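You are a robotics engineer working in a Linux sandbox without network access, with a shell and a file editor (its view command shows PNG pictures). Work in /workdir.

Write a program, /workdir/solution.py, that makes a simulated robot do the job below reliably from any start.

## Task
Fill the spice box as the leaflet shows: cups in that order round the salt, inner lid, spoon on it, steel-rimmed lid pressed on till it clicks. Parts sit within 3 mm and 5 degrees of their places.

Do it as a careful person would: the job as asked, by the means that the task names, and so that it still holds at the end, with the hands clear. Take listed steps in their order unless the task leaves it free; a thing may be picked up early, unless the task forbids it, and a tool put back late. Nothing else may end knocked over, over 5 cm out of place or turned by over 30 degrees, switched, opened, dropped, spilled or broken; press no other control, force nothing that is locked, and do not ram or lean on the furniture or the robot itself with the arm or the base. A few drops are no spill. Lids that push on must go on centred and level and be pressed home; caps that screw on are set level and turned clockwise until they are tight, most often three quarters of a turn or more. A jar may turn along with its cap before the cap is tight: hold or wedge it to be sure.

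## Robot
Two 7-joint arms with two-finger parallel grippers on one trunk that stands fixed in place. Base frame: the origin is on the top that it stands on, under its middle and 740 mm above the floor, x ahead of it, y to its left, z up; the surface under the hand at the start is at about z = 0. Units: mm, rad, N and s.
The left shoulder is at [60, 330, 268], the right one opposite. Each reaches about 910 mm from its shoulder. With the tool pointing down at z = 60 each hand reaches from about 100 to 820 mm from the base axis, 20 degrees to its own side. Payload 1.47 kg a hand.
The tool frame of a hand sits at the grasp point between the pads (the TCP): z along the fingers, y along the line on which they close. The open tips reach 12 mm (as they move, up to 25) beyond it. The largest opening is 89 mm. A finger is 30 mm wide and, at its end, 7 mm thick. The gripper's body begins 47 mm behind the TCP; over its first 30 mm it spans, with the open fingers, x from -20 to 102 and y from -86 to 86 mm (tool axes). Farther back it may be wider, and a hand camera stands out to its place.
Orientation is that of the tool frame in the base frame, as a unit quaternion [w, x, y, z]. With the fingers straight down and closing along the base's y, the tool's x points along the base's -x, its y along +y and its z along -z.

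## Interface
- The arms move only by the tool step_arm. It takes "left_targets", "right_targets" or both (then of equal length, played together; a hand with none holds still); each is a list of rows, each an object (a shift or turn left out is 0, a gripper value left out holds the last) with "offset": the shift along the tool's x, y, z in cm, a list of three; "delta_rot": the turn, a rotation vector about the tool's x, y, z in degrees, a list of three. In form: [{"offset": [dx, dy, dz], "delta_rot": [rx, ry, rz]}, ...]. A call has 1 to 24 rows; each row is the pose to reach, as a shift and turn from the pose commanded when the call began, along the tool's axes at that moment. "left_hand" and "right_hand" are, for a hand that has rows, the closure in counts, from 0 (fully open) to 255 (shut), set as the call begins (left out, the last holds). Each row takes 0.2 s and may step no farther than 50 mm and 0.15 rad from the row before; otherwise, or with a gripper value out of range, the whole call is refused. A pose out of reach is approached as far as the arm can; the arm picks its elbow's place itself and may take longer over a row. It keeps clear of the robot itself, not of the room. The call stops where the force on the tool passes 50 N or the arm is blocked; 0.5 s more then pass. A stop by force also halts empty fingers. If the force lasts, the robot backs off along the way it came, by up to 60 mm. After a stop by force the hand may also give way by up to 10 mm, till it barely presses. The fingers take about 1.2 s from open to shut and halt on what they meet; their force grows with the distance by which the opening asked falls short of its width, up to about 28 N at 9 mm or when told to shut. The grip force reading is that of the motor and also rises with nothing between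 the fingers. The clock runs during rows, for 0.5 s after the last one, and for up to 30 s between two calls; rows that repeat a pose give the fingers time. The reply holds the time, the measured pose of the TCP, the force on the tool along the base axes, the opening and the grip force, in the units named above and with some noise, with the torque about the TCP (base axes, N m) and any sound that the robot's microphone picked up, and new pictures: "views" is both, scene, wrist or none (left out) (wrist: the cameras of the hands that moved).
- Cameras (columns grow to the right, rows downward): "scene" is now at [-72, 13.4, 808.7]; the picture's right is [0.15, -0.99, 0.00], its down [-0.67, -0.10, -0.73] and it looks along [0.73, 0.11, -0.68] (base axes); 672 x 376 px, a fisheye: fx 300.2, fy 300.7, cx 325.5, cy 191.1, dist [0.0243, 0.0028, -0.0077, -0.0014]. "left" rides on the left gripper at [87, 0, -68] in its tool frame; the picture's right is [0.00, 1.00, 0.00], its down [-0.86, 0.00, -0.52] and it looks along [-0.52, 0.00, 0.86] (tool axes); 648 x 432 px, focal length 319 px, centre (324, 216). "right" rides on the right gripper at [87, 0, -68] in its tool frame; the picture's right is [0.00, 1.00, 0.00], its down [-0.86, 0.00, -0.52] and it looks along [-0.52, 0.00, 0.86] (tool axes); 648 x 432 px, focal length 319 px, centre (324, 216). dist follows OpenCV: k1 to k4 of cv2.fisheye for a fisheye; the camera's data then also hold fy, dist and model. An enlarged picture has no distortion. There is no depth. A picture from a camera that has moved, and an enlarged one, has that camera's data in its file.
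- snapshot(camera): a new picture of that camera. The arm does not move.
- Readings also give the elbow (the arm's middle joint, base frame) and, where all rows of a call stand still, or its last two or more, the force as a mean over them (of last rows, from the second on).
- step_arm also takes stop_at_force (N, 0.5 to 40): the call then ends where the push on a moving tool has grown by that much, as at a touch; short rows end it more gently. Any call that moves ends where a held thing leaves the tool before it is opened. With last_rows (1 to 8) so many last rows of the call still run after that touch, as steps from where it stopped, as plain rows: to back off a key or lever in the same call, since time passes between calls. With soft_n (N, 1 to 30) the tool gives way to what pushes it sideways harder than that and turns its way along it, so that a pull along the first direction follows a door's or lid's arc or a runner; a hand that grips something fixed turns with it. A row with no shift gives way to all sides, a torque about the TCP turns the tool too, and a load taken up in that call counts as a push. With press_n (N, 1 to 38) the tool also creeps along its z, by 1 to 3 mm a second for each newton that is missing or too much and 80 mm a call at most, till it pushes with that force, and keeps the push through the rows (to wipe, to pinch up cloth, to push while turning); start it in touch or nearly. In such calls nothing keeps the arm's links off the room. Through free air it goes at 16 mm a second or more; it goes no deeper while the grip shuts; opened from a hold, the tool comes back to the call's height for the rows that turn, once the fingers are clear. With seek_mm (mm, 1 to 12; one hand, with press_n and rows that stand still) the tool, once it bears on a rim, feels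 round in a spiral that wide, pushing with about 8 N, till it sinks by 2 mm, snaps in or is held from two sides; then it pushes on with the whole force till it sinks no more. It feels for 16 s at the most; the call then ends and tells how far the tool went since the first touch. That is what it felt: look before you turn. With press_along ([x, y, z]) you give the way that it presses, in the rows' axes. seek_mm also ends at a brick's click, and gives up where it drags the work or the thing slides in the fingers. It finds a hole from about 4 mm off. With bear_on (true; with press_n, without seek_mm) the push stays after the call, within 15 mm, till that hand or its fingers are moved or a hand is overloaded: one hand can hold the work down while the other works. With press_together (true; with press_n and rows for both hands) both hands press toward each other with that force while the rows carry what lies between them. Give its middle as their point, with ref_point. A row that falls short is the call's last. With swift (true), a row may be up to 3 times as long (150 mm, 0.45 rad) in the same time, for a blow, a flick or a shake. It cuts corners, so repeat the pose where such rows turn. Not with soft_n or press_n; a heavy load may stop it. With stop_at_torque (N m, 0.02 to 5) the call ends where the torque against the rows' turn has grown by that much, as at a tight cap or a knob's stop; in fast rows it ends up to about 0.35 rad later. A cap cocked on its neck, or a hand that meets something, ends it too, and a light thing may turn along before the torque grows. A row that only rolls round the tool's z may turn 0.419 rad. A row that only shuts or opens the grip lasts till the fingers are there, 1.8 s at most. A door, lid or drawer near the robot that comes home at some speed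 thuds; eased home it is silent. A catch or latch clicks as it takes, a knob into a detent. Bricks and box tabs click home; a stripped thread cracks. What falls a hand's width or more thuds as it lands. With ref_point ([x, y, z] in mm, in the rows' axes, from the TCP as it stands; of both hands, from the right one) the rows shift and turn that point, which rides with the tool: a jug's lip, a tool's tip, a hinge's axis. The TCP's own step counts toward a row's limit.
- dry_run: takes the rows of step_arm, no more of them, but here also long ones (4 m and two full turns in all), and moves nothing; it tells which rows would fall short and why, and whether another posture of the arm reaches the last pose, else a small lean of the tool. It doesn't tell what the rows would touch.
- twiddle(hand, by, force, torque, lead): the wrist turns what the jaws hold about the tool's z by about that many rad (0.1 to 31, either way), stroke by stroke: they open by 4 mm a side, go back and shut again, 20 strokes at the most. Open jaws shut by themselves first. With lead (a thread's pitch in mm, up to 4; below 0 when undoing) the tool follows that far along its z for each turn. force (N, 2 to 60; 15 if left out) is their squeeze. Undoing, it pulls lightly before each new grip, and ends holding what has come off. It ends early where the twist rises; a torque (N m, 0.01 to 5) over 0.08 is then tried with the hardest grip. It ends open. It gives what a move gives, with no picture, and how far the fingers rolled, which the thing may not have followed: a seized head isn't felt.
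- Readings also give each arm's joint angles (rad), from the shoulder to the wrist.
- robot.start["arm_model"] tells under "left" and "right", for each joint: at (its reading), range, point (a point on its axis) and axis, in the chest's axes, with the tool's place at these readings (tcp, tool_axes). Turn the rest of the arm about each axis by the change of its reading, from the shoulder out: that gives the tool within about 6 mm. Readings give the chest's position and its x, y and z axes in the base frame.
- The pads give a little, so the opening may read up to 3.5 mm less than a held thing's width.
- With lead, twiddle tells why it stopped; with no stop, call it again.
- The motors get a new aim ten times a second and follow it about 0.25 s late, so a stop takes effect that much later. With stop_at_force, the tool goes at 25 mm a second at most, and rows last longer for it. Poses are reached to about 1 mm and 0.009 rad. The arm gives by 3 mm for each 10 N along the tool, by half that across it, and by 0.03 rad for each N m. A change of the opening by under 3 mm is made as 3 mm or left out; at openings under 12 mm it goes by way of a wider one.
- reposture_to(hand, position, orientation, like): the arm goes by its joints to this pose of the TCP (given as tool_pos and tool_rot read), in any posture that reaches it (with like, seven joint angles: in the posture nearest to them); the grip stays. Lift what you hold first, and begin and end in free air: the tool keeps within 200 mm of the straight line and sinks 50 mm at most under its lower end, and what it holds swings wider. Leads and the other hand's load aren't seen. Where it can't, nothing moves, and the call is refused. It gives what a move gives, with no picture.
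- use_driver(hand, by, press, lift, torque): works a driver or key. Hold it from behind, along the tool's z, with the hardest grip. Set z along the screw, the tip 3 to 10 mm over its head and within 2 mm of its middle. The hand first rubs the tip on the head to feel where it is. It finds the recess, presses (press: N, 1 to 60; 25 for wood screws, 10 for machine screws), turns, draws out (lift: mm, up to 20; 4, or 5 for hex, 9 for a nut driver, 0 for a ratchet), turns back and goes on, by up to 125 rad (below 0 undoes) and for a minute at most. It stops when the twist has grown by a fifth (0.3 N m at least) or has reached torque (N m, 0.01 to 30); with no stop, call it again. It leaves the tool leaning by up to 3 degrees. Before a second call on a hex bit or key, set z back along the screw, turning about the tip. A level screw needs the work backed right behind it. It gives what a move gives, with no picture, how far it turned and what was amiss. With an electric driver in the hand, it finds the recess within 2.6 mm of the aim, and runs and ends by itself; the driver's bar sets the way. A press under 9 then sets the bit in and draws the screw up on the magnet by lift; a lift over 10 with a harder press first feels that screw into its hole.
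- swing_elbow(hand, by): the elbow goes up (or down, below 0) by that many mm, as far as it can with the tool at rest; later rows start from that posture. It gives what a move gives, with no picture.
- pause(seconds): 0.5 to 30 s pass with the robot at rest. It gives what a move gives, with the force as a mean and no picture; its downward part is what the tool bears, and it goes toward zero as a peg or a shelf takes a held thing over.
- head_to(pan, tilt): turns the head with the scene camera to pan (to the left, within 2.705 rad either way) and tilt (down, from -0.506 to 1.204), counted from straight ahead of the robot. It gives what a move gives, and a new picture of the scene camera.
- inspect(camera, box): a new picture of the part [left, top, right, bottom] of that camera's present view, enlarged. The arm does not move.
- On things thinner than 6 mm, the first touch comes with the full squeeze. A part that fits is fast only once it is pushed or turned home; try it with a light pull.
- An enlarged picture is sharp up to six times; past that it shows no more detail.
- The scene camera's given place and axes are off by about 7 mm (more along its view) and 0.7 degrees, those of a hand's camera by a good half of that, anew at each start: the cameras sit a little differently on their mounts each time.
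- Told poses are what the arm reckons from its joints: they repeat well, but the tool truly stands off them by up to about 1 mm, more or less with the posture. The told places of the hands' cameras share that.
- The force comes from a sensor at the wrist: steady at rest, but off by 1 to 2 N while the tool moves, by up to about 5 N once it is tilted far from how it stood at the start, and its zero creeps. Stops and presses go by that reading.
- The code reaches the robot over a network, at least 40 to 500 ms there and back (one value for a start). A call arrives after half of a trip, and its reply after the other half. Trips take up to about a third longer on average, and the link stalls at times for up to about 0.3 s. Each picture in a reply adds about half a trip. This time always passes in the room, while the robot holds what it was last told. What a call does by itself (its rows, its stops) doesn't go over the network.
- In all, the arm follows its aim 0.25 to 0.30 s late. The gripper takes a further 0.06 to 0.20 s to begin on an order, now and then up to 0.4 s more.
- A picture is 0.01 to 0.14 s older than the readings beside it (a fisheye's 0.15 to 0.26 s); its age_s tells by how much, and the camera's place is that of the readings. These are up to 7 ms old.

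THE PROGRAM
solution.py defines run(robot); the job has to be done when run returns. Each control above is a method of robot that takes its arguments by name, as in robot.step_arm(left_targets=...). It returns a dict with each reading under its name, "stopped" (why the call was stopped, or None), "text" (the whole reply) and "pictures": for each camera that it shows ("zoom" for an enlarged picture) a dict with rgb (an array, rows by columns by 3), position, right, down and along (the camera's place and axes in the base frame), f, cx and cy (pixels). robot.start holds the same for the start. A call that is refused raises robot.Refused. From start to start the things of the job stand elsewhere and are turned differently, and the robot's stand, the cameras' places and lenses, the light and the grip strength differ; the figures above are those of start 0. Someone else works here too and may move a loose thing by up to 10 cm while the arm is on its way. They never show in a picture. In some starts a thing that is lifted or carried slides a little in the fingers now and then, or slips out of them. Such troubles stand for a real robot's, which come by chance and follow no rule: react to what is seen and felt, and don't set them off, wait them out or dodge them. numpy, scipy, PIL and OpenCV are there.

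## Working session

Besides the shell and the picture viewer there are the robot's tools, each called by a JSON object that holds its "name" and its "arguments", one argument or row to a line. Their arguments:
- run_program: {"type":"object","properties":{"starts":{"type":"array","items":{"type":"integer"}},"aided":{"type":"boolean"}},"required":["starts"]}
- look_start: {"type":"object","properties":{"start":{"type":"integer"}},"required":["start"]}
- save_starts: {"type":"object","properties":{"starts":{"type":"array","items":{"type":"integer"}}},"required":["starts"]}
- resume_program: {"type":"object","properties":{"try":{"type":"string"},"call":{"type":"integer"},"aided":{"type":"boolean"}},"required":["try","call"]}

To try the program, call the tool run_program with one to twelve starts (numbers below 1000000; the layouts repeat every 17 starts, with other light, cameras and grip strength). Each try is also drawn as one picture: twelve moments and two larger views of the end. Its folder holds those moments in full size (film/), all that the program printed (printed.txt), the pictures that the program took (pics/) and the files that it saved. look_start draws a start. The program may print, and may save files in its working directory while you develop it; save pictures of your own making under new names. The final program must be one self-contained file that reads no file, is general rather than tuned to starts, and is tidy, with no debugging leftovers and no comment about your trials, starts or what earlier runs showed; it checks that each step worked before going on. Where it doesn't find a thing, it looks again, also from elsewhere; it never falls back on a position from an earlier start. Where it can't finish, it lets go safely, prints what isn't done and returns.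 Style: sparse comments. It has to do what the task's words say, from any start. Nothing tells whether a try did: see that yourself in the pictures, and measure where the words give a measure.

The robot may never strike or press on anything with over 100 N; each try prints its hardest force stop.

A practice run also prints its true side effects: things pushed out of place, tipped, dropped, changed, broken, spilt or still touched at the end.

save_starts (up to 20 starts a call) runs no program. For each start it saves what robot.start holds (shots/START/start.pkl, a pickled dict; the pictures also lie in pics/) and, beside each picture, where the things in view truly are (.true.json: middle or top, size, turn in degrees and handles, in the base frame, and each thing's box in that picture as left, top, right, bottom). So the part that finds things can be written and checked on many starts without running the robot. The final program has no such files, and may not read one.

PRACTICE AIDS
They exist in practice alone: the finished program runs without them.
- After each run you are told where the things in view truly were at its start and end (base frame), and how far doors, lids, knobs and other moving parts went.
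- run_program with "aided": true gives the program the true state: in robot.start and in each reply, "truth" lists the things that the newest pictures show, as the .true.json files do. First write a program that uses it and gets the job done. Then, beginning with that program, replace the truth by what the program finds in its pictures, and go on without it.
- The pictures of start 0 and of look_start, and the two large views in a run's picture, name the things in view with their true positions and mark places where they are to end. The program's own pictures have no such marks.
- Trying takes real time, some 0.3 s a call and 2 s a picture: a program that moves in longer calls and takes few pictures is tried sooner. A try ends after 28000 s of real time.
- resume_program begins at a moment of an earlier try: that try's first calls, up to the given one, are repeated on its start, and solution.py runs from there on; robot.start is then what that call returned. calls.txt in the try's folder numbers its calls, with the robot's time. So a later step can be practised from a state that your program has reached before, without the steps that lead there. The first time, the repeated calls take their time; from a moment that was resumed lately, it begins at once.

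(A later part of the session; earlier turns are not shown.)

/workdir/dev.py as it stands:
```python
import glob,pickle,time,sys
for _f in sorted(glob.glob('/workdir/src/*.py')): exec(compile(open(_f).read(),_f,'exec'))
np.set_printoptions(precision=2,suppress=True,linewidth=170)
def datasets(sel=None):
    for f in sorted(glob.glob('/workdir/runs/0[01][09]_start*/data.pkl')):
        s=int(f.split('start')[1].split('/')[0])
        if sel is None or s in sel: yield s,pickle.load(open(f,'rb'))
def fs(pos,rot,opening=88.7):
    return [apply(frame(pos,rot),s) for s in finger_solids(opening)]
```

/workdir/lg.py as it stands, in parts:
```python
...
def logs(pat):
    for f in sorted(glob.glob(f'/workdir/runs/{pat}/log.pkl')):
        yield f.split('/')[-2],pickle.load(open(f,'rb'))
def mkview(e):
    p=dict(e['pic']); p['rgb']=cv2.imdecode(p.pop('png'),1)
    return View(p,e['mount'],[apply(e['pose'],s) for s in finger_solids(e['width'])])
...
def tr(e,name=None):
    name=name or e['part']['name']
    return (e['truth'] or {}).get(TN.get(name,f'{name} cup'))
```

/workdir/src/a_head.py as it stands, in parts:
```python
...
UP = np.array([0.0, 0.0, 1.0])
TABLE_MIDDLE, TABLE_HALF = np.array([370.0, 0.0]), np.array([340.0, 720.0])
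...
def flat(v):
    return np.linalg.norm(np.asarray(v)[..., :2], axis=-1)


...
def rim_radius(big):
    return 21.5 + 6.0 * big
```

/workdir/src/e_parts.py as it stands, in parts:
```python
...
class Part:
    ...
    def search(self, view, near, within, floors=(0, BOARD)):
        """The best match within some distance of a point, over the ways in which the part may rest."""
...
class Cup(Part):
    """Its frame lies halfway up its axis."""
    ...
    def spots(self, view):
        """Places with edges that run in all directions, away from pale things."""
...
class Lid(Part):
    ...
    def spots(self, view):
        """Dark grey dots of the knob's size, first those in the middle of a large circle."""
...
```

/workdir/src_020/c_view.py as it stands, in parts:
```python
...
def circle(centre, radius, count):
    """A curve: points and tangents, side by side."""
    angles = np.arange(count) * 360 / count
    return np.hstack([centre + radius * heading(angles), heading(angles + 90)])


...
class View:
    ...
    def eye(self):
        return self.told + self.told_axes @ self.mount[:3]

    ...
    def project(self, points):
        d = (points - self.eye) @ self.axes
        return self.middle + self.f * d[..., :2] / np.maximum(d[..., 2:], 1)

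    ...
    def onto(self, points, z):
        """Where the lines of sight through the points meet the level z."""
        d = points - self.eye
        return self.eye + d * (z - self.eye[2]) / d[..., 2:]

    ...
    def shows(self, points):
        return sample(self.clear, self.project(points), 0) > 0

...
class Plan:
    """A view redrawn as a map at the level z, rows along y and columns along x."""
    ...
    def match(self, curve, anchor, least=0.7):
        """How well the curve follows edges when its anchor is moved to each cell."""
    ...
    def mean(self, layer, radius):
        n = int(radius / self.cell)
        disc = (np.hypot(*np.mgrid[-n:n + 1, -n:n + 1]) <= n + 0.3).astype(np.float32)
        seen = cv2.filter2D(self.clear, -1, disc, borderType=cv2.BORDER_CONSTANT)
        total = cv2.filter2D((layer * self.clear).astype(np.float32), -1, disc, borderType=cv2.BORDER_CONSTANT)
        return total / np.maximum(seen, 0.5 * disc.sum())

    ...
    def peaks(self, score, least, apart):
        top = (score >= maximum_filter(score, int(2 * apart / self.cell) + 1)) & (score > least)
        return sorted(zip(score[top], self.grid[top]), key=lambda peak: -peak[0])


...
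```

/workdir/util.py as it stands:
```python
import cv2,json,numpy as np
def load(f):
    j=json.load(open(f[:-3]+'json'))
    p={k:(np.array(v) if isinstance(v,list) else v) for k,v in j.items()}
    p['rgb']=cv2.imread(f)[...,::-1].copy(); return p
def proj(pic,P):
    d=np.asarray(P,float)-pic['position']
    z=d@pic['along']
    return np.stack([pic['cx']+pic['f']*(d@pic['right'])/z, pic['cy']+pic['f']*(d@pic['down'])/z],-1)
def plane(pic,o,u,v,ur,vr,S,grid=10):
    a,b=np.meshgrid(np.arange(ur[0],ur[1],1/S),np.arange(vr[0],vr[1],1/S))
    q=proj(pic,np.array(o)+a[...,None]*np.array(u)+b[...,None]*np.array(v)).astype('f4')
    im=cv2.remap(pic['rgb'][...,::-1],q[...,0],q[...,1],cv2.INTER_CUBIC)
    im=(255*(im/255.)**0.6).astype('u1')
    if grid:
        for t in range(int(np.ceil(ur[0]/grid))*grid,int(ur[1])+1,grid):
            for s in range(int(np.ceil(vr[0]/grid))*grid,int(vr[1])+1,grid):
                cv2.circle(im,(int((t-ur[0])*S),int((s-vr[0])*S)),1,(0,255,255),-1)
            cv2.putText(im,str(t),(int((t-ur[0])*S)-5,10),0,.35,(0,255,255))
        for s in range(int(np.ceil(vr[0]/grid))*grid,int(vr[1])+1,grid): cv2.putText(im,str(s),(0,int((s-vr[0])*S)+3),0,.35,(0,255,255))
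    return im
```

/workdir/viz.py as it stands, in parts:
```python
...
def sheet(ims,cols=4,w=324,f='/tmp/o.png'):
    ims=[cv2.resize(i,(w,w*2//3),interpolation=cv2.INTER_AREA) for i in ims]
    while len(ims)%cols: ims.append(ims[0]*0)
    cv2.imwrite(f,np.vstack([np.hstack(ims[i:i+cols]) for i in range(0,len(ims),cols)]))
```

```bash
cd /workdir && grep -v "^   see\|colour\|spot" runs/021_start141/printed.txt | sed -n 1,200p | cut -c1-220
```

```text
leaflet 0.77 [546.  52.   5.] -3
calibrate right 0.76 [ 340.93 -150.31   12.      0.19] [ 3.   -1.12 -4.35 -0.25  0.28  0.06]
calibrate left 0.86 [ 341.64 -149.6    12.     -0.32] [ 1.87 -0.22 -1.12  0.57  0.13  0.25]
inner lid 0.8312983282607428 [422.  96.  10.]
spoon 0.9833333333333334 [ 310. -527.   22.]
steel-rimmed lid 1.0 [ 498. -399.    7.]
   turmeric [ 156. -417.   10.] 0 [  0. 209.] 0.0
   mustard seed [239.  70.  24.] 0 [ 1. 31.] 1.0
   red lentil [165.  13.  13.] 0 [ 1. 91.] 1.0
   salt [159. 122.  14.] 0 [ 0. 76.] 0.0
   chilli powder [176. 235.  13.] 0 [  1. 116.] 1.0
   cardamom [ 496. -199.   24.] 0 [ 0. 70.] 0.0
   urad dal [ 189. -548.   17.] 0 [ 0. 27.] 0.0
   cumin seed [493. -84.  24.] 1 [ 0. 10.] 0.0
   coriander seed [ 203. -337.   27.] 0 [ 0. 13.] 0.0
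   turmeric [ 156. -417.   10.] 0 [  0. 209.] 0.0
   mustard seed [239.  70.  24.] 0 [ 1. 31.] 1.0
   red lentil [165.  13.  13.] 0 [ 1. 91.] 1.0
   salt [159. 122.  14.] 0 [ 0. 76.] 0.0
   chilli powder [176. 235.  13.] 0 [  1. 116.] 1.0
   cardamom [ 496. -199.   24.] 0 [ 0. 70.] 0.0
   urad dal [ 189. -548.   17.] 0 [ 0. 27.] 0.0
   cumin seed [493. -84.  24.] 1 [ 0. 10.] 0.0
   coriander seed [ 203. -337.   27.] 0 [ 0. 13.] 0.0
 plan salt True left 1.8 side 30 lean 0 [ 1.1 -0.8 -0.   2.9  0.   1.1  1.6]
   near [156.2 115.5  17.3] 0.3 0.87
   grip 54.8 [-0.2  0.1  0.1]
   in hand [-1.8  0.5  1.2] 0.3 0.81
   box 0.91 [ 341.81 -149.89   12.27   -0.31]
   down -0.9 0.0 True [ 0.2 -0.5] [-0.3, 0.3, 0.3]
   confirm [ 0.5 -0.2  0.8] 1.5 0.75
DONE salt 144.0 [0. 0. 0.]
 plan urad dal True right 1.5 side 45 lean 0 [-1.  -0.7  0.   2.9 -0.   1.  -1.8]
   near [ 181.3 -549.2   16.5] 1.5 0.86
   grip 42.9 [ 0.2  0.1 -0.1]
   in hand [-1.9  0.6 -0.5] 0.5 0.86
   box 0.73 [ 341.27 -150.43   12.11    0.14]
   down 0.1 0.0 True [-0.7  0.6] [-0.2, -0.2, 0.0]
   confirm [-1.   0.2 -0.8] 0.6 0.87
DONE urad dal 175.2 [0. 0. 0.]
 plan chilli powder True left 5.4 side -75 lean 0 [ 0.3 -0.5  0.2  2.7 -3.  -0.9  2.3]
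   out of reach left hand would fall short: row 13, 14 (row 13: joint 6, 7 at its end (1 is at the shoulder); short by 13.0 mm and 1.798 rad; another posture of the arm reaches the last pose)
 plan chilli powder True left 5.5 side -60 lean 0 [ 0.3 -0.5  0.2  2.7 -3.  -0.9  2.5]
   out of reach left hand would fall short: row 12, 13, 14 (row 12: joint 6, 7 at its end (1 is at the shoulder); short by 13.0 mm and 2.025 rad; another posture of the arm reaches the last pose)
 plan chilli powder True left 6.9 side 0 lean 12 [-1.7  0.3  2.3  2.5  3.  -1.  -2.4]
   refused left [203. 234. 160.] [-1.7  0.3  2.3  2.5  3.  -1.  -2.4] it found no way there; nothing moved
   refused left [203. 234. 160.] [-1.7  0.3  2.3  2.5  3.  -1.  -2.4] it found no way there; nothing moved
   swing not clear [ 69.  95.  63.  28.  17.  23.  36.  62.  94. 132. 176. 193. 193. 196. 203. 203. 197. 193. 190. 191. 183. 177. 144. 114.  77.]
   near [174.4 228.3  17.7] 0.3 0.94
   grip 43.6 [-0.1 -0.8  0. ]
   in hand [-1.5 -0.3  1.1] 0.5 0.96
   box 0.74 [ 341.25 -149.45   12.19   -0.28]
   down -0.8 15.7 False [0.7 0.3] [0.3, -0.1, -0.8]
   confirm [ 1.   0.5 -0.3] 0.7 0.9
DONE chilli powder 221.2 [0. 0. 0.]
 plan mustard seed True left 1.2 side 45 lean 0 [ 1.  -0.4 -0.   2.7  0.   0.9  1.8]
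   near [236.   64.7  29.7] 0.2 0.9
   grip 41.9 [ 0.2 -0.2  0.1]
   in hand [-1.  -0.   0.8] 0.7 0.96
   box 0.83 [ 341.16 -149.76   12.24   -0.27]
   down -0.2 13.0 False [ 0.1 -0. ] [0.4, 0.3, -0.9]
   confirm [ 0.7  0.2 -0.7] 0.3 0.89
DONE mustard seed 246.4 [0. 0. 0.]
 plan turmeric True right 7.2 side -75 lean 12 [-3.   0.5  2.3  2.6  2.9 -1.  -2.3]
   refused right [ 164. -444.  160.] [-3.   0.5  2.3  2.6  2.9 -1.  -2.3] it found no way there; nothing moved
   refused right [ 164. -444.  160.] [-3.   0.5  2.3  2.6  2.9 -1.  -2.3] it found no way there; nothing moved
   refused right [ 164. -444.  330.] [-3.   0.6  2.5  2.2  3.  -1.6 -2.2] it found no way there; nothing moved
   refused right [ 164. -444.  160.] [-3.   0.5  2.3  2.6  2.9 -1.  -2.3] it found no way there; nothing moved
 plan turmeric True right 7.3 side -60 lean 12 [-3.   0.4  2.3  2.6  2.9 -1.  -2.6]
   refused right [ 170. -441.  160.] [-3.   0.4  2.3  2.6  2.9 -1.  -2.6] it found no way there; nothing moved
   refused right [ 170. -441.  160.] [-3.   0.4  2.3  2.6  2.9 -1.  -2.6] it found no way there; nothing moved
   near [ 152.3 -416.4   17.8] 0.3 0.91
   grip 64.7 [  0.1  -0.3 -13.4]
Trying again: the fingers met something
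 plan turmeric True right 7.5 side -30 lean 13 [ 1.7  0.3 -2.5  2.6 -3.  -1.   2.7]
   refused right [ 175. -432.  160.] [ 1.7  0.3 -2.5  2.6 -3.  -1.   2.7] it found no way there; nothing moved
   refused right [ 175. -432.  160.] [ 1.7  0.3 -2.5  2.6 -3.  -1.   2.7] it found no way there; nothing moved
   refused right [ 175. -432.  330.] [ 1.6  0.5 -2.6  2.2 -3.  -1.6  2.5] it found no way there; nothing moved
   refused right [ 272. -542.  330.] [-0.8 -0.6  0.   2.3  0.   1.5  0. ] it found no way there; nothing moved
   refused right [ 285. -529.  330.] [-0.7 -0.6  0.   2.3  0.   1.5  0. ] it found no way there; nothing moved
 plan turmeric True right 7.6 side -15 lean 12 [-1.4 -0.4  0.7  2.6 -3.  -1.   2.5]
   refused right [ 178. -426.  160.] [-1.4 -0.4  0.7  2.6 -3.  -1.   2.5] it found no way there; nothing moved
   refused right [ 178. -426.  160.] [-1.4 -0.4  0.7  2.6 -3.  -1.   2.5] it found no way there; nothing moved
   refused right [ 178. -426.  330.] [-1.5 -0.6  0.6  2.2 -3.  -1.6  2.3] it found no way there; nothing moved
   refused right [ 272. -542.  330.] [-0.8 -0.6  0.   2.3  0.   1.5  0. ] it found no way there; nothing moved
   refused right [ 293. -519.  330.] [-0.7 -0.6  0.   2.3  0.   1.5  0. ] it found no way there; nothing moved
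 plan turmeric False right 3.5 side -30 lean 25 [-0.7 -0.6  0.   2.7 -0.   1.4 -0.1]
   refused right [ 201. -447.  160.] [-0.7 -0.6  0.   2.7 -0.   1.4 -0.1] it found no way there; nothing moved
   near [ 152.6 -415.6   17.1] 1.1 0.86
   grip 43.6 [ 0.1  0.6 -0. ]
   aside [ 0.3 -0.1  0.3]
 plan turmeric True right 2.0 side -45 lean 1 [-0.3 -0.8  0.   2.9 -0.   1.   0.5]
   near [ 289.7 -401.9   29.6] 0.2 0.89
   grip 43.2 [ 0.4 -0.  -0.2]
   in hand [-1.   0.1  0.9] 0.6 0.92
   box 0.79 [ 340.62 -150.34   12.16    0.08]
   down 0.2 12.6 False [0.2 0. ] [0.0, -0.3, -0.6]
   confirm [ 0.5  0.2 -1. ] 0.4 0.89
DONE turmeric 327.9 [0. 0. 0.]
 plan coriander seed True right 5.0 side -30 lean 0 [ 0.3 -0.5 -0.2  2.7  3.  -0.9 -2.4]
   near [ 208.6 -337.6   29. ] 0.3 0.89
   grip 42.2 [-0.1 -0.3 -0.1]
INJECT coriander seed 5 347.2
Trying again: injected slip
 plan coriander seed True right 3.5 side 255 lean 2 [ 0.2 -0.8 -0.   2.9  0.   1.1  2. ]
   near [ 289.9 -274.2   29.1] 1.5 0.94
   grip 42.9 [ 0.2  0.7 -0.2]
   in hand [ 0.6  0.4 -0.8] 1.1 0.81
   box 0.78 [ 341.   -150.44   12.39    0.19]
   down 0.5 14.5 False [-0.4  0.1] [-0.5, -0.2, -0.5]
   confirm [-0.6 -0.7 -1. ] 0.2 0.88
DONE coriander seed 378.0 [0. 0. 0.]
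 plan cardamom True right 1.8 side -30 lean 0 [ 0.3  0.  -0.   2.2  0.   0.9  0.8]
   near [ 501.3 -200.8   29.4] 0.2 0.84
   grip 43.6 [ 1.  -0.2 -0.2]
   in hand [-1.3 -0.5  0.6] 1.2 0.84
   box 0.72 [ 340.71 -150.39   12.45    0.03]
   down -0.6 13.0 False [-0.2  0.1] [0.6, -0.5, -0.4]
   confirm [ 0.4 -0.  -0.7] 0.3 0.88
DONE cardamom 400.8 [0. 0. 0.]
 plan red lentil True left 1.2 side 225 lean 0 [ 1.3 -0.4 -0.   2.6  0.   0.9 -1.1]
   near [160.8   5.8  17.3] 0.2 0.82
   grip 42.9 [-0.  -0.2 -0.1]
   in hand [ 0.1 -0.   0.1] 1.1 0.81
   box 0.81 [ 341.64 -149.82   12.71   -0.25]
   down 0.8 13.7 False [-0.2 -0.5] [0.4, 0.1, -0.6]
   confirm [-0.  -0.7 -0.8] 0.3 0.9
DONE red lentil 427.6 [0. 0. 0.]
 plan cumin seed True left 1.8 side 210 lean 1 [ 0.8  0.5  0.   1.5 -0.   1.1 -1.8]
   near [499.6 -84.4  28.8] 2.1 0.88
   grip 43.6 [-0.  -0.2  0.1]
   in hand [ 1.5 -0.2 -0.1] 1.3 0.75
   box 0.77 [ 341.01 -150.3    12.64   -0.3 ]
   down 0.1 14.1 False [-0.  -0.5] [0.2, 0.6, -0.5]
   confirm [ 0.6  0.3 -0.6] 0.3 0.86
DONE cumin seed 452.1 [0. 0. 0.]
 plan inner lid True left 0.9 side 240 lean 0 [ 0.6 -0.  -0.   2.3  0.   0.9 -1.5]
   near [420.7  94.5  12.7] 0.4 0.91
   grip 17.5 [-0.6 -0.3 -0.1]
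   in hand [ 0.  -0.4  0. ] 0.1 0.88
   box 0.67 [ 341.04 -150.     12.55   -0.31]
   down 0.1 0.0 True [ 0.5 -0.4] [0.3, 0.3, 0.1]
   confirm [0.7 0.5 0.3] 0.3 0.93
DONE inner lid 473.1 [0. 0. 0.]
 plan spoon True right 1.4 side -90 lean 0 [-0.7 -0.4  0.   2.7 -0.   0.9  0.9]
   near [ 308.7 -528.7   19.9] 0.2 0.98
   grip 8.9 [0.8 0.3 0.2]
INJECT spoon 2 489.7
Trying again: injected slip
 plan spoon True right 1.5 side 270 lean 7 [-0.5 -0.4  0.1  2.7 -0.1  1.   1.2]
   near [ 308.3 -483.    17.8] 8.0 0.97
   grip 8.9 [ 0.2 -0.1 -2.7]
   in hand [0. 0. 0.] 0.0 0.91
   box 0.59 [ 340.61 -151.25   12.45    0.18]
   down 0.4 1.4 False [0.  0.2] [0.1, 0.3, -0.7]
   box 0.61 [ 341.1  -151.13   12.53    0.18]
   confirm [ 0.8  0.2 -0.7] 0.2 0.99
DONE spoon 523.3 [0. 0. 0.]
 plan steel-rimmed lid True right 0.9 side 260 lean 0 [-0.2 -0.   0.   2.2 -0.   0.9  1.6]
   near [ 495.6 -398.7   11.4] 0.3 0.85
   grip 27.7 [-0.4 -0.1 -0.1]
INJECT steel-rimmed lid 3 536.3
Trying again: injected slip
 plan steel-rimmed lid True right 0.9 side 240 lean 0 [-0.  -0.1 -0.   2.4  0.   0.9  2.1]
   near [ 460.2 -340.2   11.5] 0.2 0.84
   grip 28.1 [-0.2 -0.   0. ]
   in hand [ 0.6 -0.6 -0.8] 0.0 0.89
   box 0.54 [ 341.01 -150.86   11.98    0.19]
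   down 1.9 0.0 True [0.1 0.2] [-0.6, 0.2, -1.9]
    heard: snap
   press 15 [ 340.2 -149.6  106.1] [-7.5, -0.2, 13.2] True
   confirm [-0.2  0.8 -0.4] 0.3 0.85
DONE steel-rimmed lid 564.1 [0. 0. 0.]
                                                                                                                                                                                                                            
```

```bash
cd /workdir && sed -n 1,400p runs/021_start145/printed.txt | grep -v "   spot" | awk '/plan salt/{f=1} f' | sed -n 1,90p | cut -c1-200; cat t38.py; cat lg.py; cat viz.py
```

```text
 plan salt True left 1.2 side 165 lean 0 [-0.9 -0.6  0.   2.8 -0.   0.9  2. ]
   see salt [240.8 546.3  29.8] 0.1 0.85
      colour [ 0.02  0.01  5.27 -4.34] 0 [ 0. 74.]
   near [240.7 546.1  30.1] 0.2 0.84
   grip 55.2 [ 0.2  0.6 -0.3]
INJECT salt 6 143.2
Trying again: injected slip
   see salt [304.8 285.3  29.6] 86.9 0.36
   see salt [292.7 259.7  37.9] 87.3 0.45
   see salt [341.2 227.1  66.8] 144.2 0.41
   see salt [302.6 212.1  58.2] 148.2 0.45
   see salt [290.  259.1  29. ] 87.7 0.44
   see salt [353.5 225.1  46.2] 115.2 0.41
   see salt [303.7 212.   60.1] 147.3 0.45
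   see salt [175.6  71.4  26.3] 84.5 0.56
   see salt [565.7 251.4  56.8] 11.0 0.68
      colour [ 0.    0.    4.97 -2.3 ] 73 [73. 73.]
 plan salt True left 3.1 side 181 lean 11 [ 0.2  0.  -0.   2.2 -0.1  0.7 -2.9]
   see salt [567.  251.8  50.8] 13.5 0.78
      colour [-0.   -0.01  4.94 -2.27] 75 [75. 76.]
   near [565.3 250.4  54.8] 14.9 0.63
   grip 0.0 [0.2 0.6 0.3]
Trying again: the fingers missed the salt
   see salt [564.3 253.8  50. ] 16.2 0.75
      colour [-0.   -0.    4.94 -2.27] 75 [75. 76.]
 plan salt True left 4.8 side -25 lean 16 [ 0.2 -0.   0.   2.3 -0.3  0.6 -0. ]
   see salt [572.3 267.8  26.3] 84.2 0.49
   see salt [448.2 352.7  39.7] 84.9 0.38
   see salt [566.5 255.3  24.1] 83.2 0.54
   see salt [412.2 407.7  26.4] 1.2 0.3
   see salt [529.3   1.5  38.3] 85.3 0.45
   see salt [568.  256.2  46.4] 84.7 0.6
   see salt [423.8 405.6  30.3] 85.0 0.44
   see salt [254.6 321.   40.7] 10.4 0.63
   see salt [566.6 256.1  40.3] 84.7 0.57
   see salt [225.2 316.9  51.5] 87.1 0.59
   see salt [586.3 254.4  26.4] 87.6 0.63
   see salt [500.9 216.7   8.6] 175.9 0.72
   see salt [510.3  38.8  12.1] 176.8 0.65
   see salt [235.4 316.2  23.7] 83.9 0.52
   see salt [176.4 200.   28.1] 174.7 0.52
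   see salt [186.1 354.7  47.2] 79.5 0.45
   see salt [180.2  78.   37.2] 88.7 0.6
   see salt [159. -79.  26.] 84.6 0.46
   see salt [506.1 218.3  23.7] 24.7 0.62
   see salt [514.7  16.   26.2] 80.4 0.61
   see salt [240.3 316.7  26.3] 83.2 0.58
   see salt [170.7 197.2  17.2] 176.6 0.53
   see salt [178.7 379.2  26.2] 85.3 0.65
   see salt [165.6  78.7  26.2] 79.6 0.64
   see salt [507.2  48.4  25.6] 176.1 0.54
   see salt [346.6  72.   51.1] 113.6 0.54
   see salt [172.3  64.4  23.1] 176.2 0.51
   see salt [153.4 -91.2  24.2] 84.0 0.53
   see salt [ 291.2 -256.5   26.4] 83.8 0.48
   see salt [ 205.4 -207.4   15.4] 174.1 0.57
   see salt [ 505.9 -163.8   38.2] 90.8 0.34
   see salt [ 293.1 -259.6   31.9] 6.1 0.33
   see salt [ 205.6 -204.4   18.4] 173.4 0.57
   see salt [ 274.7 -431.4   26.1] 89.6 0.38
Trying again: the salt was not found again
   see salt [567.6 255.6  42.1] 83.9 0.6
   see salt [410.5 410.1  20.9] 1.1 0.38
   see salt [528.3  -3.   32.5] 84.4 0.48
   see salt [566.5 256.2  25.3] 84.4 0.61
   see salt [409.8 410.5  17.5] 0.0 0.35
   see salt [528.4  -5.6  26.8] 84.2 0.44
   see salt [232.9 323.   18.2] 8.1 0.62
   see salt [567.2 255.6  45.8] 84.8 0.59
   see salt [589.4 247.7  25.8] 35.7 0.68
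      colour [ 0.    0.    4.9  -2.18] 82 [77. 82.]
   see salt [499.7 216.2  11.4] 174.2 0.74
   see salt [508.2  40.1  15.5] 178.1 0.66
   see salt [235.4 316.7  24.4] 84.5 0.55
   see salt [185.  196.5  37.5] 80.3 0.66
   see salt [179.7 361.9  26.1] 81.4 0.46
   see salt [179.4  77.8  38.6] 87.1 0.52
   see salt [159.2 -78.4  26. ] 84.0 0.46
   see salt [500.3 224.9  43.9] 25.6 0.62
   see salt [511.1  21.9  25.5] 30.9 0.46
   see salt [235.1 308.8  25.6] 80.9 0.57
   see salt [179.9 207.5  34.7] 82.2 0.55
   see salt [180.9 382.8  32.6] 92.7 0.61
   see salt [168.1  82.   25. ] 83.7 0.51
   see salt [505.8  47.5  26.5] 176.9 0.53
   see salt [346.6  71.3  51.8] 113.7 0.51
   see salt [173.8  64.9  25.9] 84.0 0.55
   see salt [158.1 -87.9  37.5] 84.7 0.54
   see salt [ 291.2 -256.9   26.1] 83.4 0.48
   see salt [ 205.  -206.5   13.9] 176.2 0.56
from lg import *
ims=[]
for a in sys.argv[1:]:
  run,name,t0,n=a.split(':')
  for r,L in logs(run):
    seen=[]
    for e in L:
        if e['part'] and (e['part']['name'] or '').startswith(name) and e['t']>float(t0) and e['stack'][0]=='zoom' and tr(e):
            v=mkview(e); t=tr(e); c=np.array(t['centre']); key=np.r_[v.eye/8,c]
            if np.linalg.norm(v.project(c)-v.size/2)>30*v.scale(c) or any(np.linalg.norm(key-s)<5 for s in seen) or len(seen)>=int(n): continue
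            seen.append(key); p=mkpart(e); p.pose=None; box=e["box"]; p.boxed=flat(c-box[:3])<BOX_RADIUS
            floors=box[2]+np.array([SEAT,TRAY,38] if isinstance(p,Cup) else [38,50]) if flat(c-box[:3])<BOX_RADIUS else (0,BOARD)
            f=p.search(v,c,24,floors)
            print(run[9:],e['t'],c,t['yaw'],t['tilt'],'d',round(np.linalg.norm(v.eye-c)),'fit',f.pos.round(0),round(f.tilt),round(f.quality,2))
            im=draw(v,f); k=v.scale(c)*45
            ims.append(cv2.getRectSubPix(im,(int(3*k),int(2*k)),tuple(map(float,v.project(c)))))
sheet(ims,5,390)
from viz import *
TN={'inner lid':'flat inner lid','spoon':'brass spice spoon','steel-rimmed lid':'deep window lid'}
def logs(pat):
    for f in sorted(glob.glob(f'/workdir/runs/{pat}/log.pkl')):
        yield f.split('/')[-2],pickle.load(open(f,'rb'))
def mkview(e):
    p=dict(e['pic']); p['rgb']=cv2.imdecode(p.pop('png'),1)
    return View(p,e['mount'],[apply(e['pose'],s) for s in finger_solids(e['width'])])
def mkpart(e):
    d=e['part']; p=Cup(d['big']) if d['kind']=='Cup' else globals()[d['kind']]()
    p.pose=d['pose']; p.name=d['name']; return p
def tr(e,name=None):
    name=name or e['part']['name']
    return (e['truth'] or {}).get(TN.get(name,f'{name} cup'))
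from dev import *
from util import load
def draw(view,part,im=None,S=1):
    im=np.ascontiguousarray((255*(view.rgb/255)**0.7).astype('u1')[...,::-1]) if im is None else im
    c,k,f=part.edges(part.pose,view); a,s=support(view,c,k,f)
    for uv,ok,si in zip(view.project(c[:,:3]),a,s):
        if si: cv2.circle(im,(int(uv[0]*16),int(uv[1]*16)),24,(0,255,0) if ok else (0,0,255),-1,cv2.LINE_AA,4)
    cv2.putText(im,f'{part.quality:.2f} t{part.tilt:.0f} z{part.pos[2]:.0f}',(5,25),0,.8,(0,255,255),2)
    return im
def sheet(ims,cols=4,w=324,f='/tmp/o.png'):
    ims=[cv2.resize(i,(w,w*2//3),interpolation=cv2.INTER_AREA) for i in ims]
    while len(ims)%cols: ims.append(ims[0]*0)
    cv2.imwrite(f,np.vstack([np.hstack(ims[i:i+cols]) for i in range(0,len(ims),cols)]))
```

```bash
cd /workdir && cat > t45.py <<'E'
from lg import *
ims=[]
for r,L in logs('021_start145'):
    n=0
    for e in L:
        if e['part'] and e['part']['name']=='salt' and e['t']>143 and e['stack'][0]=='look' and n<8:
            v=mkview(e); t=tr(e); n+=1
            c=np.array(t['centre']) if t else np.array([288,340,30.])
            print(e['t'],e['stack'][:4],t and (t['centre'],t['tilt'],t['yaw']),v.eye.round(0),v.shows(c[None]),e['part']['pose'][:3,3].round(0))
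            sp=Cup().spots(v); print('   ',[tuple(s[:2].round(0)) for s in sp if flat(s-v.onto(c,25))<80], v.onto(c,25).round(0), [ (k,x['centre']) for k,x in e['truth'].items() if 'chilli' in k])
            im=np.ascontiguousarray((255*(v.rgb/255)**0.7).astype('u1')[...,::-1])
            for s in sp: cv2.circle(im,tuple(int(a) for a in v.project(s)),4,(0,255,0),-1)
            cv2.circle(im,tuple(int(a) for a in v.project(c)),3,(0,0,255),-1)
            ims.append(im)
sheet(ims,3,620)
E
python3 t45.py
```

```text
146.5 ['look', 'locate', 'work_on', '_inj_work'] ([288.0, 339.0, 29.0], 0, 95.0) [281. 345. 239.] [ True] [311. 269.  25.]
    [(np.float64(242.0), np.float64(312.0))] [288. 339.  25.] [('chilli powder cup', [243.0, 312.0, 29.0])]
151.9 ['look', 'look_down', 'locate', 'work_on'] ([288.0, 339.0, 29.0], 0, 95.0) [375. 252. 395.] [ True] [311. 269.  25.]
    [(np.float64(242.0), np.float64(316.0))] [287. 340.  25.] [('chilli powder cup', [243.0, 312.0, 29.0])]
168.6 ['look', 'look_down', 'locate', 'work_on'] ([288.0, 339.0, 29.0], 0, 95.0) [378. 247. 395.] [ True] [311. 269.  25.]
    [(np.float64(242.0), np.float64(316.0))] [287. 340.  25.] [('chilli powder cup', [243.0, 312.0, 29.0])]
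189.7 ['look', 'locate', 'shift', 'work_on'] ([288.0, 339.0, 29.0], 0, 95.0) [452. 245. 222.] [False] [566. 251.  57.]
    [] [285. 341.  25.] [('chilli powder cup', [243.0, 312.0, 29.0])]
192.8 ['look', 'take', 'shift', 'work_on'] ([288.0, 339.0, 29.0], 0, 95.0) [460. 234. 168.] [False] [567. 252.  51.]
    [] [283. 342.  25.] [('chilli powder cup', [243.0, 312.0, 29.0])]
202.3 ['look', 'locate', 'work_on', '_inj_work'] ([288.0, 339.0, 29.0], 0, 95.0) [437. 251. 216.] [False] [565. 250.  55.]
    [] [285. 341.  25.] [('chilli powder cup', [243.0, 312.0, 29.0])]
211.2 ['look', 'locate', 'shift', 'work_on'] ([288.0, 339.0, 29.0], 0, 95.0) [587. 196. 242.] [False] [564. 254.  50.]
    [] [282. 342.  25.] [('chilli powder cup', [243.0, 312.0, 29.0])]
216.0 ['look', 'look_down', 'locate', 'shift'] ([288.0, 339.0, 29.0], 0, 95.0) [609. 245. 395.] [ True] [564. 254.  50.]
    [(np.float64(260.0), np.float64(322.0))] [284. 340.  25.] [('chilli powder cup', [243.0, 312.0, 29.0])]
```

View /tmp/o.png

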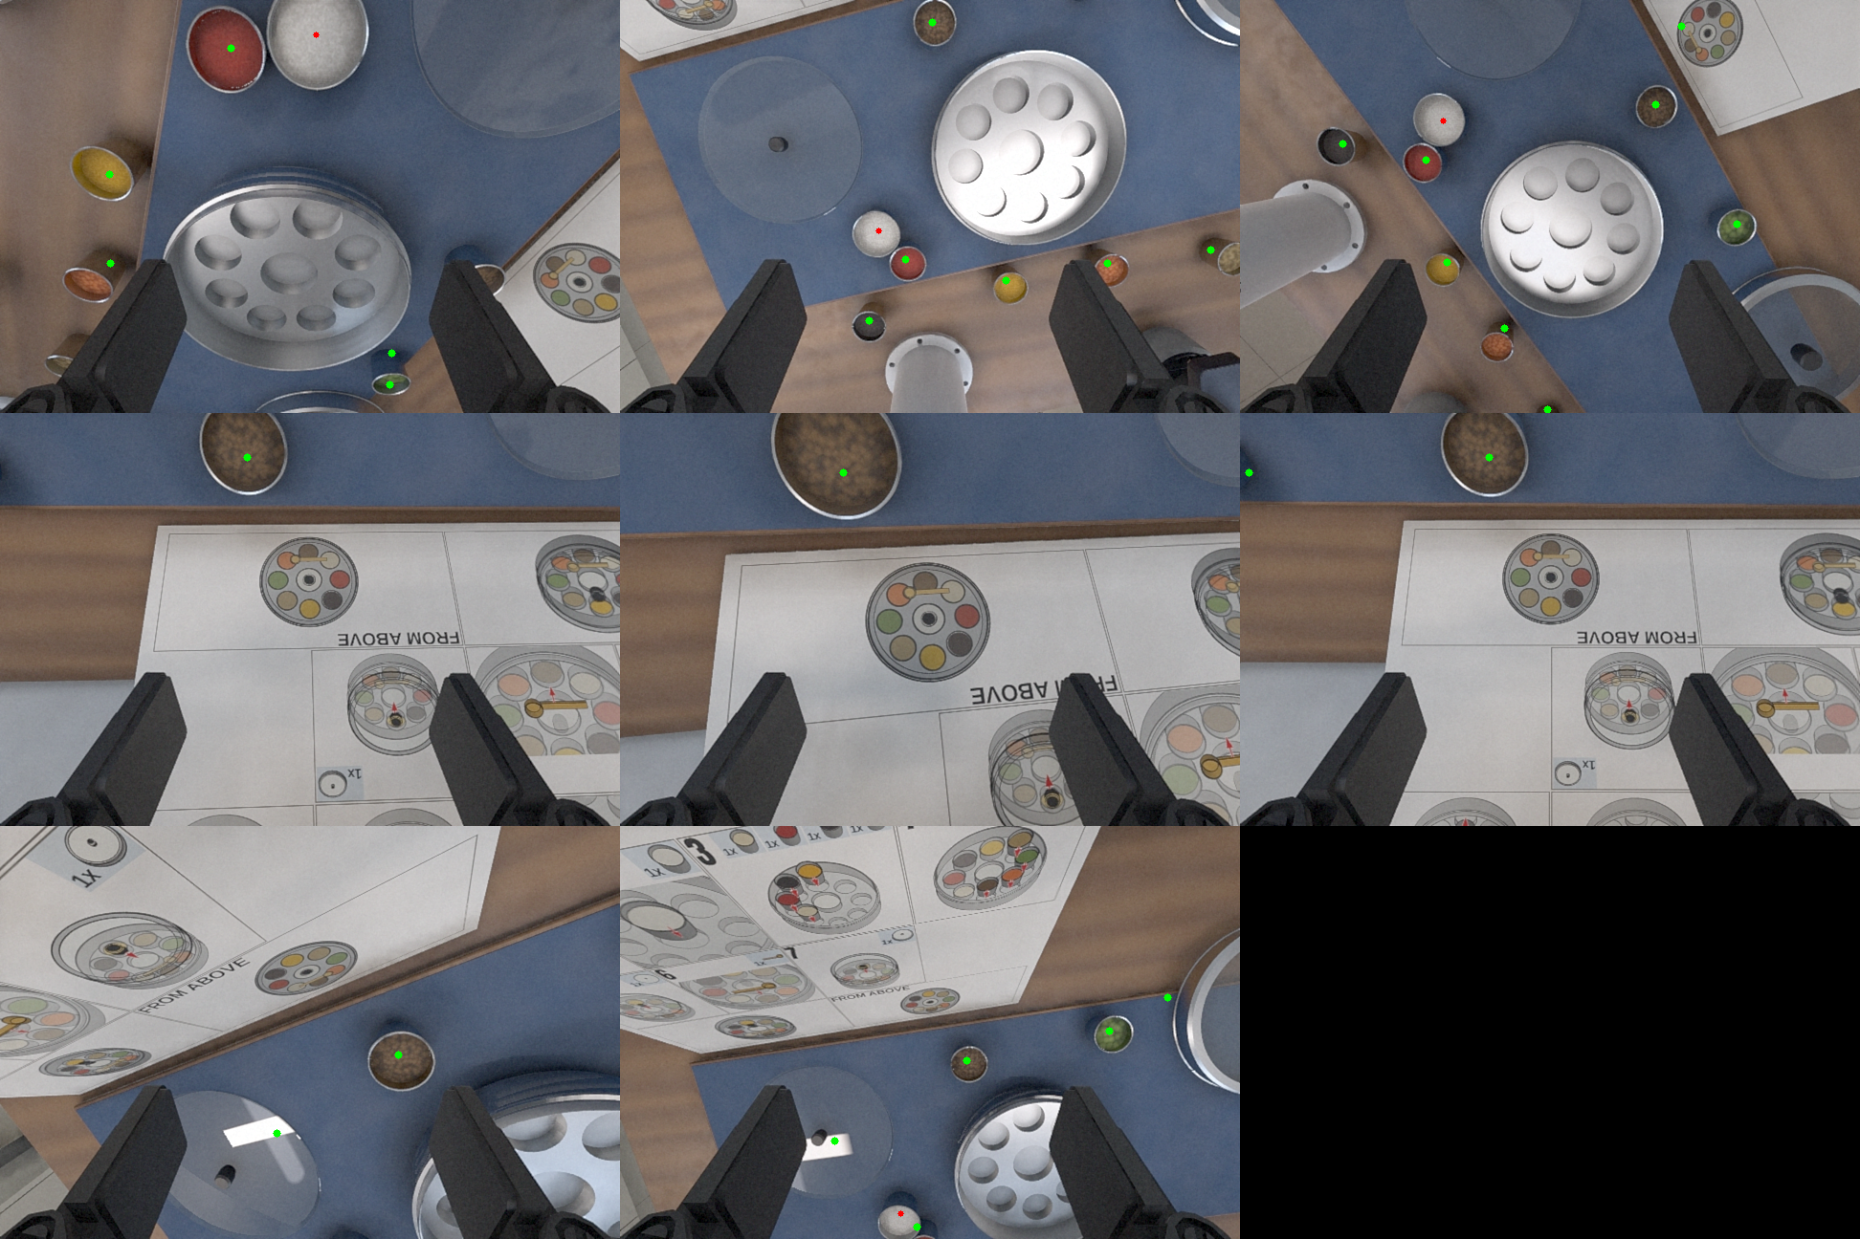

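```bash
cd /workdir && cp -r src src_021 && grep -h "      colour" runs/02[01]*/printed.txt runs/019*/printed.txt runs/018*/printed.txt | python3 -c "
import sys,re,numpy as np
C=[]
for l in sys.stdin:
    m=re.search(r'\]\s+(\d+)\s+\[\s*(\d+)\.\s+(\d+)\.',l)
    C.append(list(map(int,m.groups())))
C=np.array(C); own=C[C[:,0]<C[:,1]+2]
print(len(C),len(own),np.percentile(own[:,0],[50,90,99]),sorted(own[:,0])[-40:])
"
cat > t46.py <<'E'
from lg import *
from multiprocessing import Pool
cv2.setNumThreads(1)
def one(run):
  out=[]
  for r,L in logs(run):
    for e in L:
        if e['stack'][:2]==['look','look_down'] and 'calibrate' not in e['stack'] and e['truth']:
            v=mkview(e); plan=Plan(v,25,TABLE_MIDDLE,TABLE_HALF,2.0)
            anchor=np.r_[v.eye[:2],25.]
            ring=np.max([plan.match(circle(anchor+15*UP,rim_radius(b),64),anchor) for b in (0,1)],0)*(plan.mean(plan.pale,64)<0.55)*plan.clear
            old=Cup().spots(v)
            cups=[v.onto(np.array(t['centre'])+17*UP,25) for k,t in e['truth'].items() if 'cup' in k]
            for s,at in plan.peaks(ring,0.3,20):
                out.append((s,min([flat(at-c) for c in cups]+[999]),min([flat(at-o) for o in old]+[999])))
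  return out
if __name__=='__main__':
    with Pool(2) as P: R=np.array(sum(P.map(one,[f.split('/')[-1] for f in glob.glob('runs/021_*')]),[]))
    for th in (.3,.4,.45,.5,.55,.6,.7):
        k=R[:,0]>th; print(th,'true',(k&(R[:,1]<15)).sum(),'true new',(k&(R[:,1]<15)&(R[:,2]>25)).sum(),'false new',(k&(R[:,1]>=15)&(R[:,2]>25)).sum())
    print(R[(R[:,1]<15)&(R[:,2]>25)])
E
OMP_NUM_THREADS=1 python3 t46.py
```

```text
812 601 [1. 3. 9.] [np.int64(4), np.int64(4), np.int64(4), np.int64(4), np.int64(4), np.int64(4), np.int64(4), np.int64(4), np.int64(5), np.int64(5), np.int64(5), np.int64(5), np.int64(5), np.int64(5), np.int64(5), np.int64(5), np.int64(5), np.int64(5), np.int64(5), np.int64(5), np.int64(6), np.int64(6), np.int64(6), np.int64(6), np.int64(6), np.int64(6), np.int64(7), np.int64(7), np.int64(8), np.int64(8), np.int64(8), np.int64(8), np.int64(8), np.int64(9), np.int64(10), np.int64(11), np.int64(11), np.int64(73), np.int64(75), np.int64(75)]
0.3 true 472 true new 54 false new 1009
0.4 true 465 true new 53 false new 143
0.45 true 460 true new 50 false new 80
0.5 true 450 true new 50 false new 38
0.55 true 442 true new 47 false new 28
0.6 true 427 true new 42 false new 14
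0.7 true 401 true new 37 false new 1
[[  0.44   1.78  26.08]
 [  0.86   1.07  42.05]
 [  0.66   5.7   28.43]
 [  0.55   4.84  41.23]
 [  0.72  12.09  34.23]
 [  0.5   10.37  34.93]
 [  0.58   4.43  25.61]
 [  0.55   7.49  35.78]
 [  0.78   3.55  28.28]
 [  0.44  14.55 100.5 ]
 [  0.57  12.83  34.41]
 [  0.65   7.04  26.  ]
 [  0.92   4.25  28.43]
 [  0.89   6.63  29.53]
 [  0.93   5.95  29.73]
 [  0.3   14.47  80.5 ]
 [  0.85   9.56  25.06]
 [  0.74   4.7   28.28]
 [  0.93   3.65  53.25]
 [  0.57   3.37  34.41]
 [  0.93   3.75  53.25]
 [  0.83   2.33  30.53]
 [  0.92   3.58  27.86]
 [  0.92   3.44  34.18]
 [  0.93   3.62  53.25]
 [  0.96   1.57  51.61]
 [  0.8    1.36  25.61]
 [  0.93   3.21  53.85]
 [  0.91   3.54  30.46]
 [  0.93   3.5   50.  ]
 [  0.92   3.62  63.56]
 [  0.9    5.09  54.92]
 [  0.94   3.24  52.84]
 [  0.92   3.62  27.86]
 [  0.93   3.49  49.68]
 [  0.92   3.63  31.62]
 [  0.93   3.2   52.15]
 [  0.93   3.26  52.84]
 [  0.92   3.33  29.12]
 [  0.58   3.18  30.46]
 [  0.68   8.15  31.05]
 [  0.83  13.86  25.06]
 [  0.89   3.95  44.27]
 [  0.81   5.5   29.73]
 [  0.85   8.29  36.77]
 [  0.86   0.57  37.58]
 [  0.86   2.23  28.64]
 [  0.85   7.13  36.22]
 [  0.65   2.48  34.93]
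 [  0.89   2.62  29.73]
 [  0.4   14.54 246.74]
 [  0.87   2.76  25.3 ]
 [  0.66   7.97  33.29]
 [  0.52  12.93  50.99]]
```

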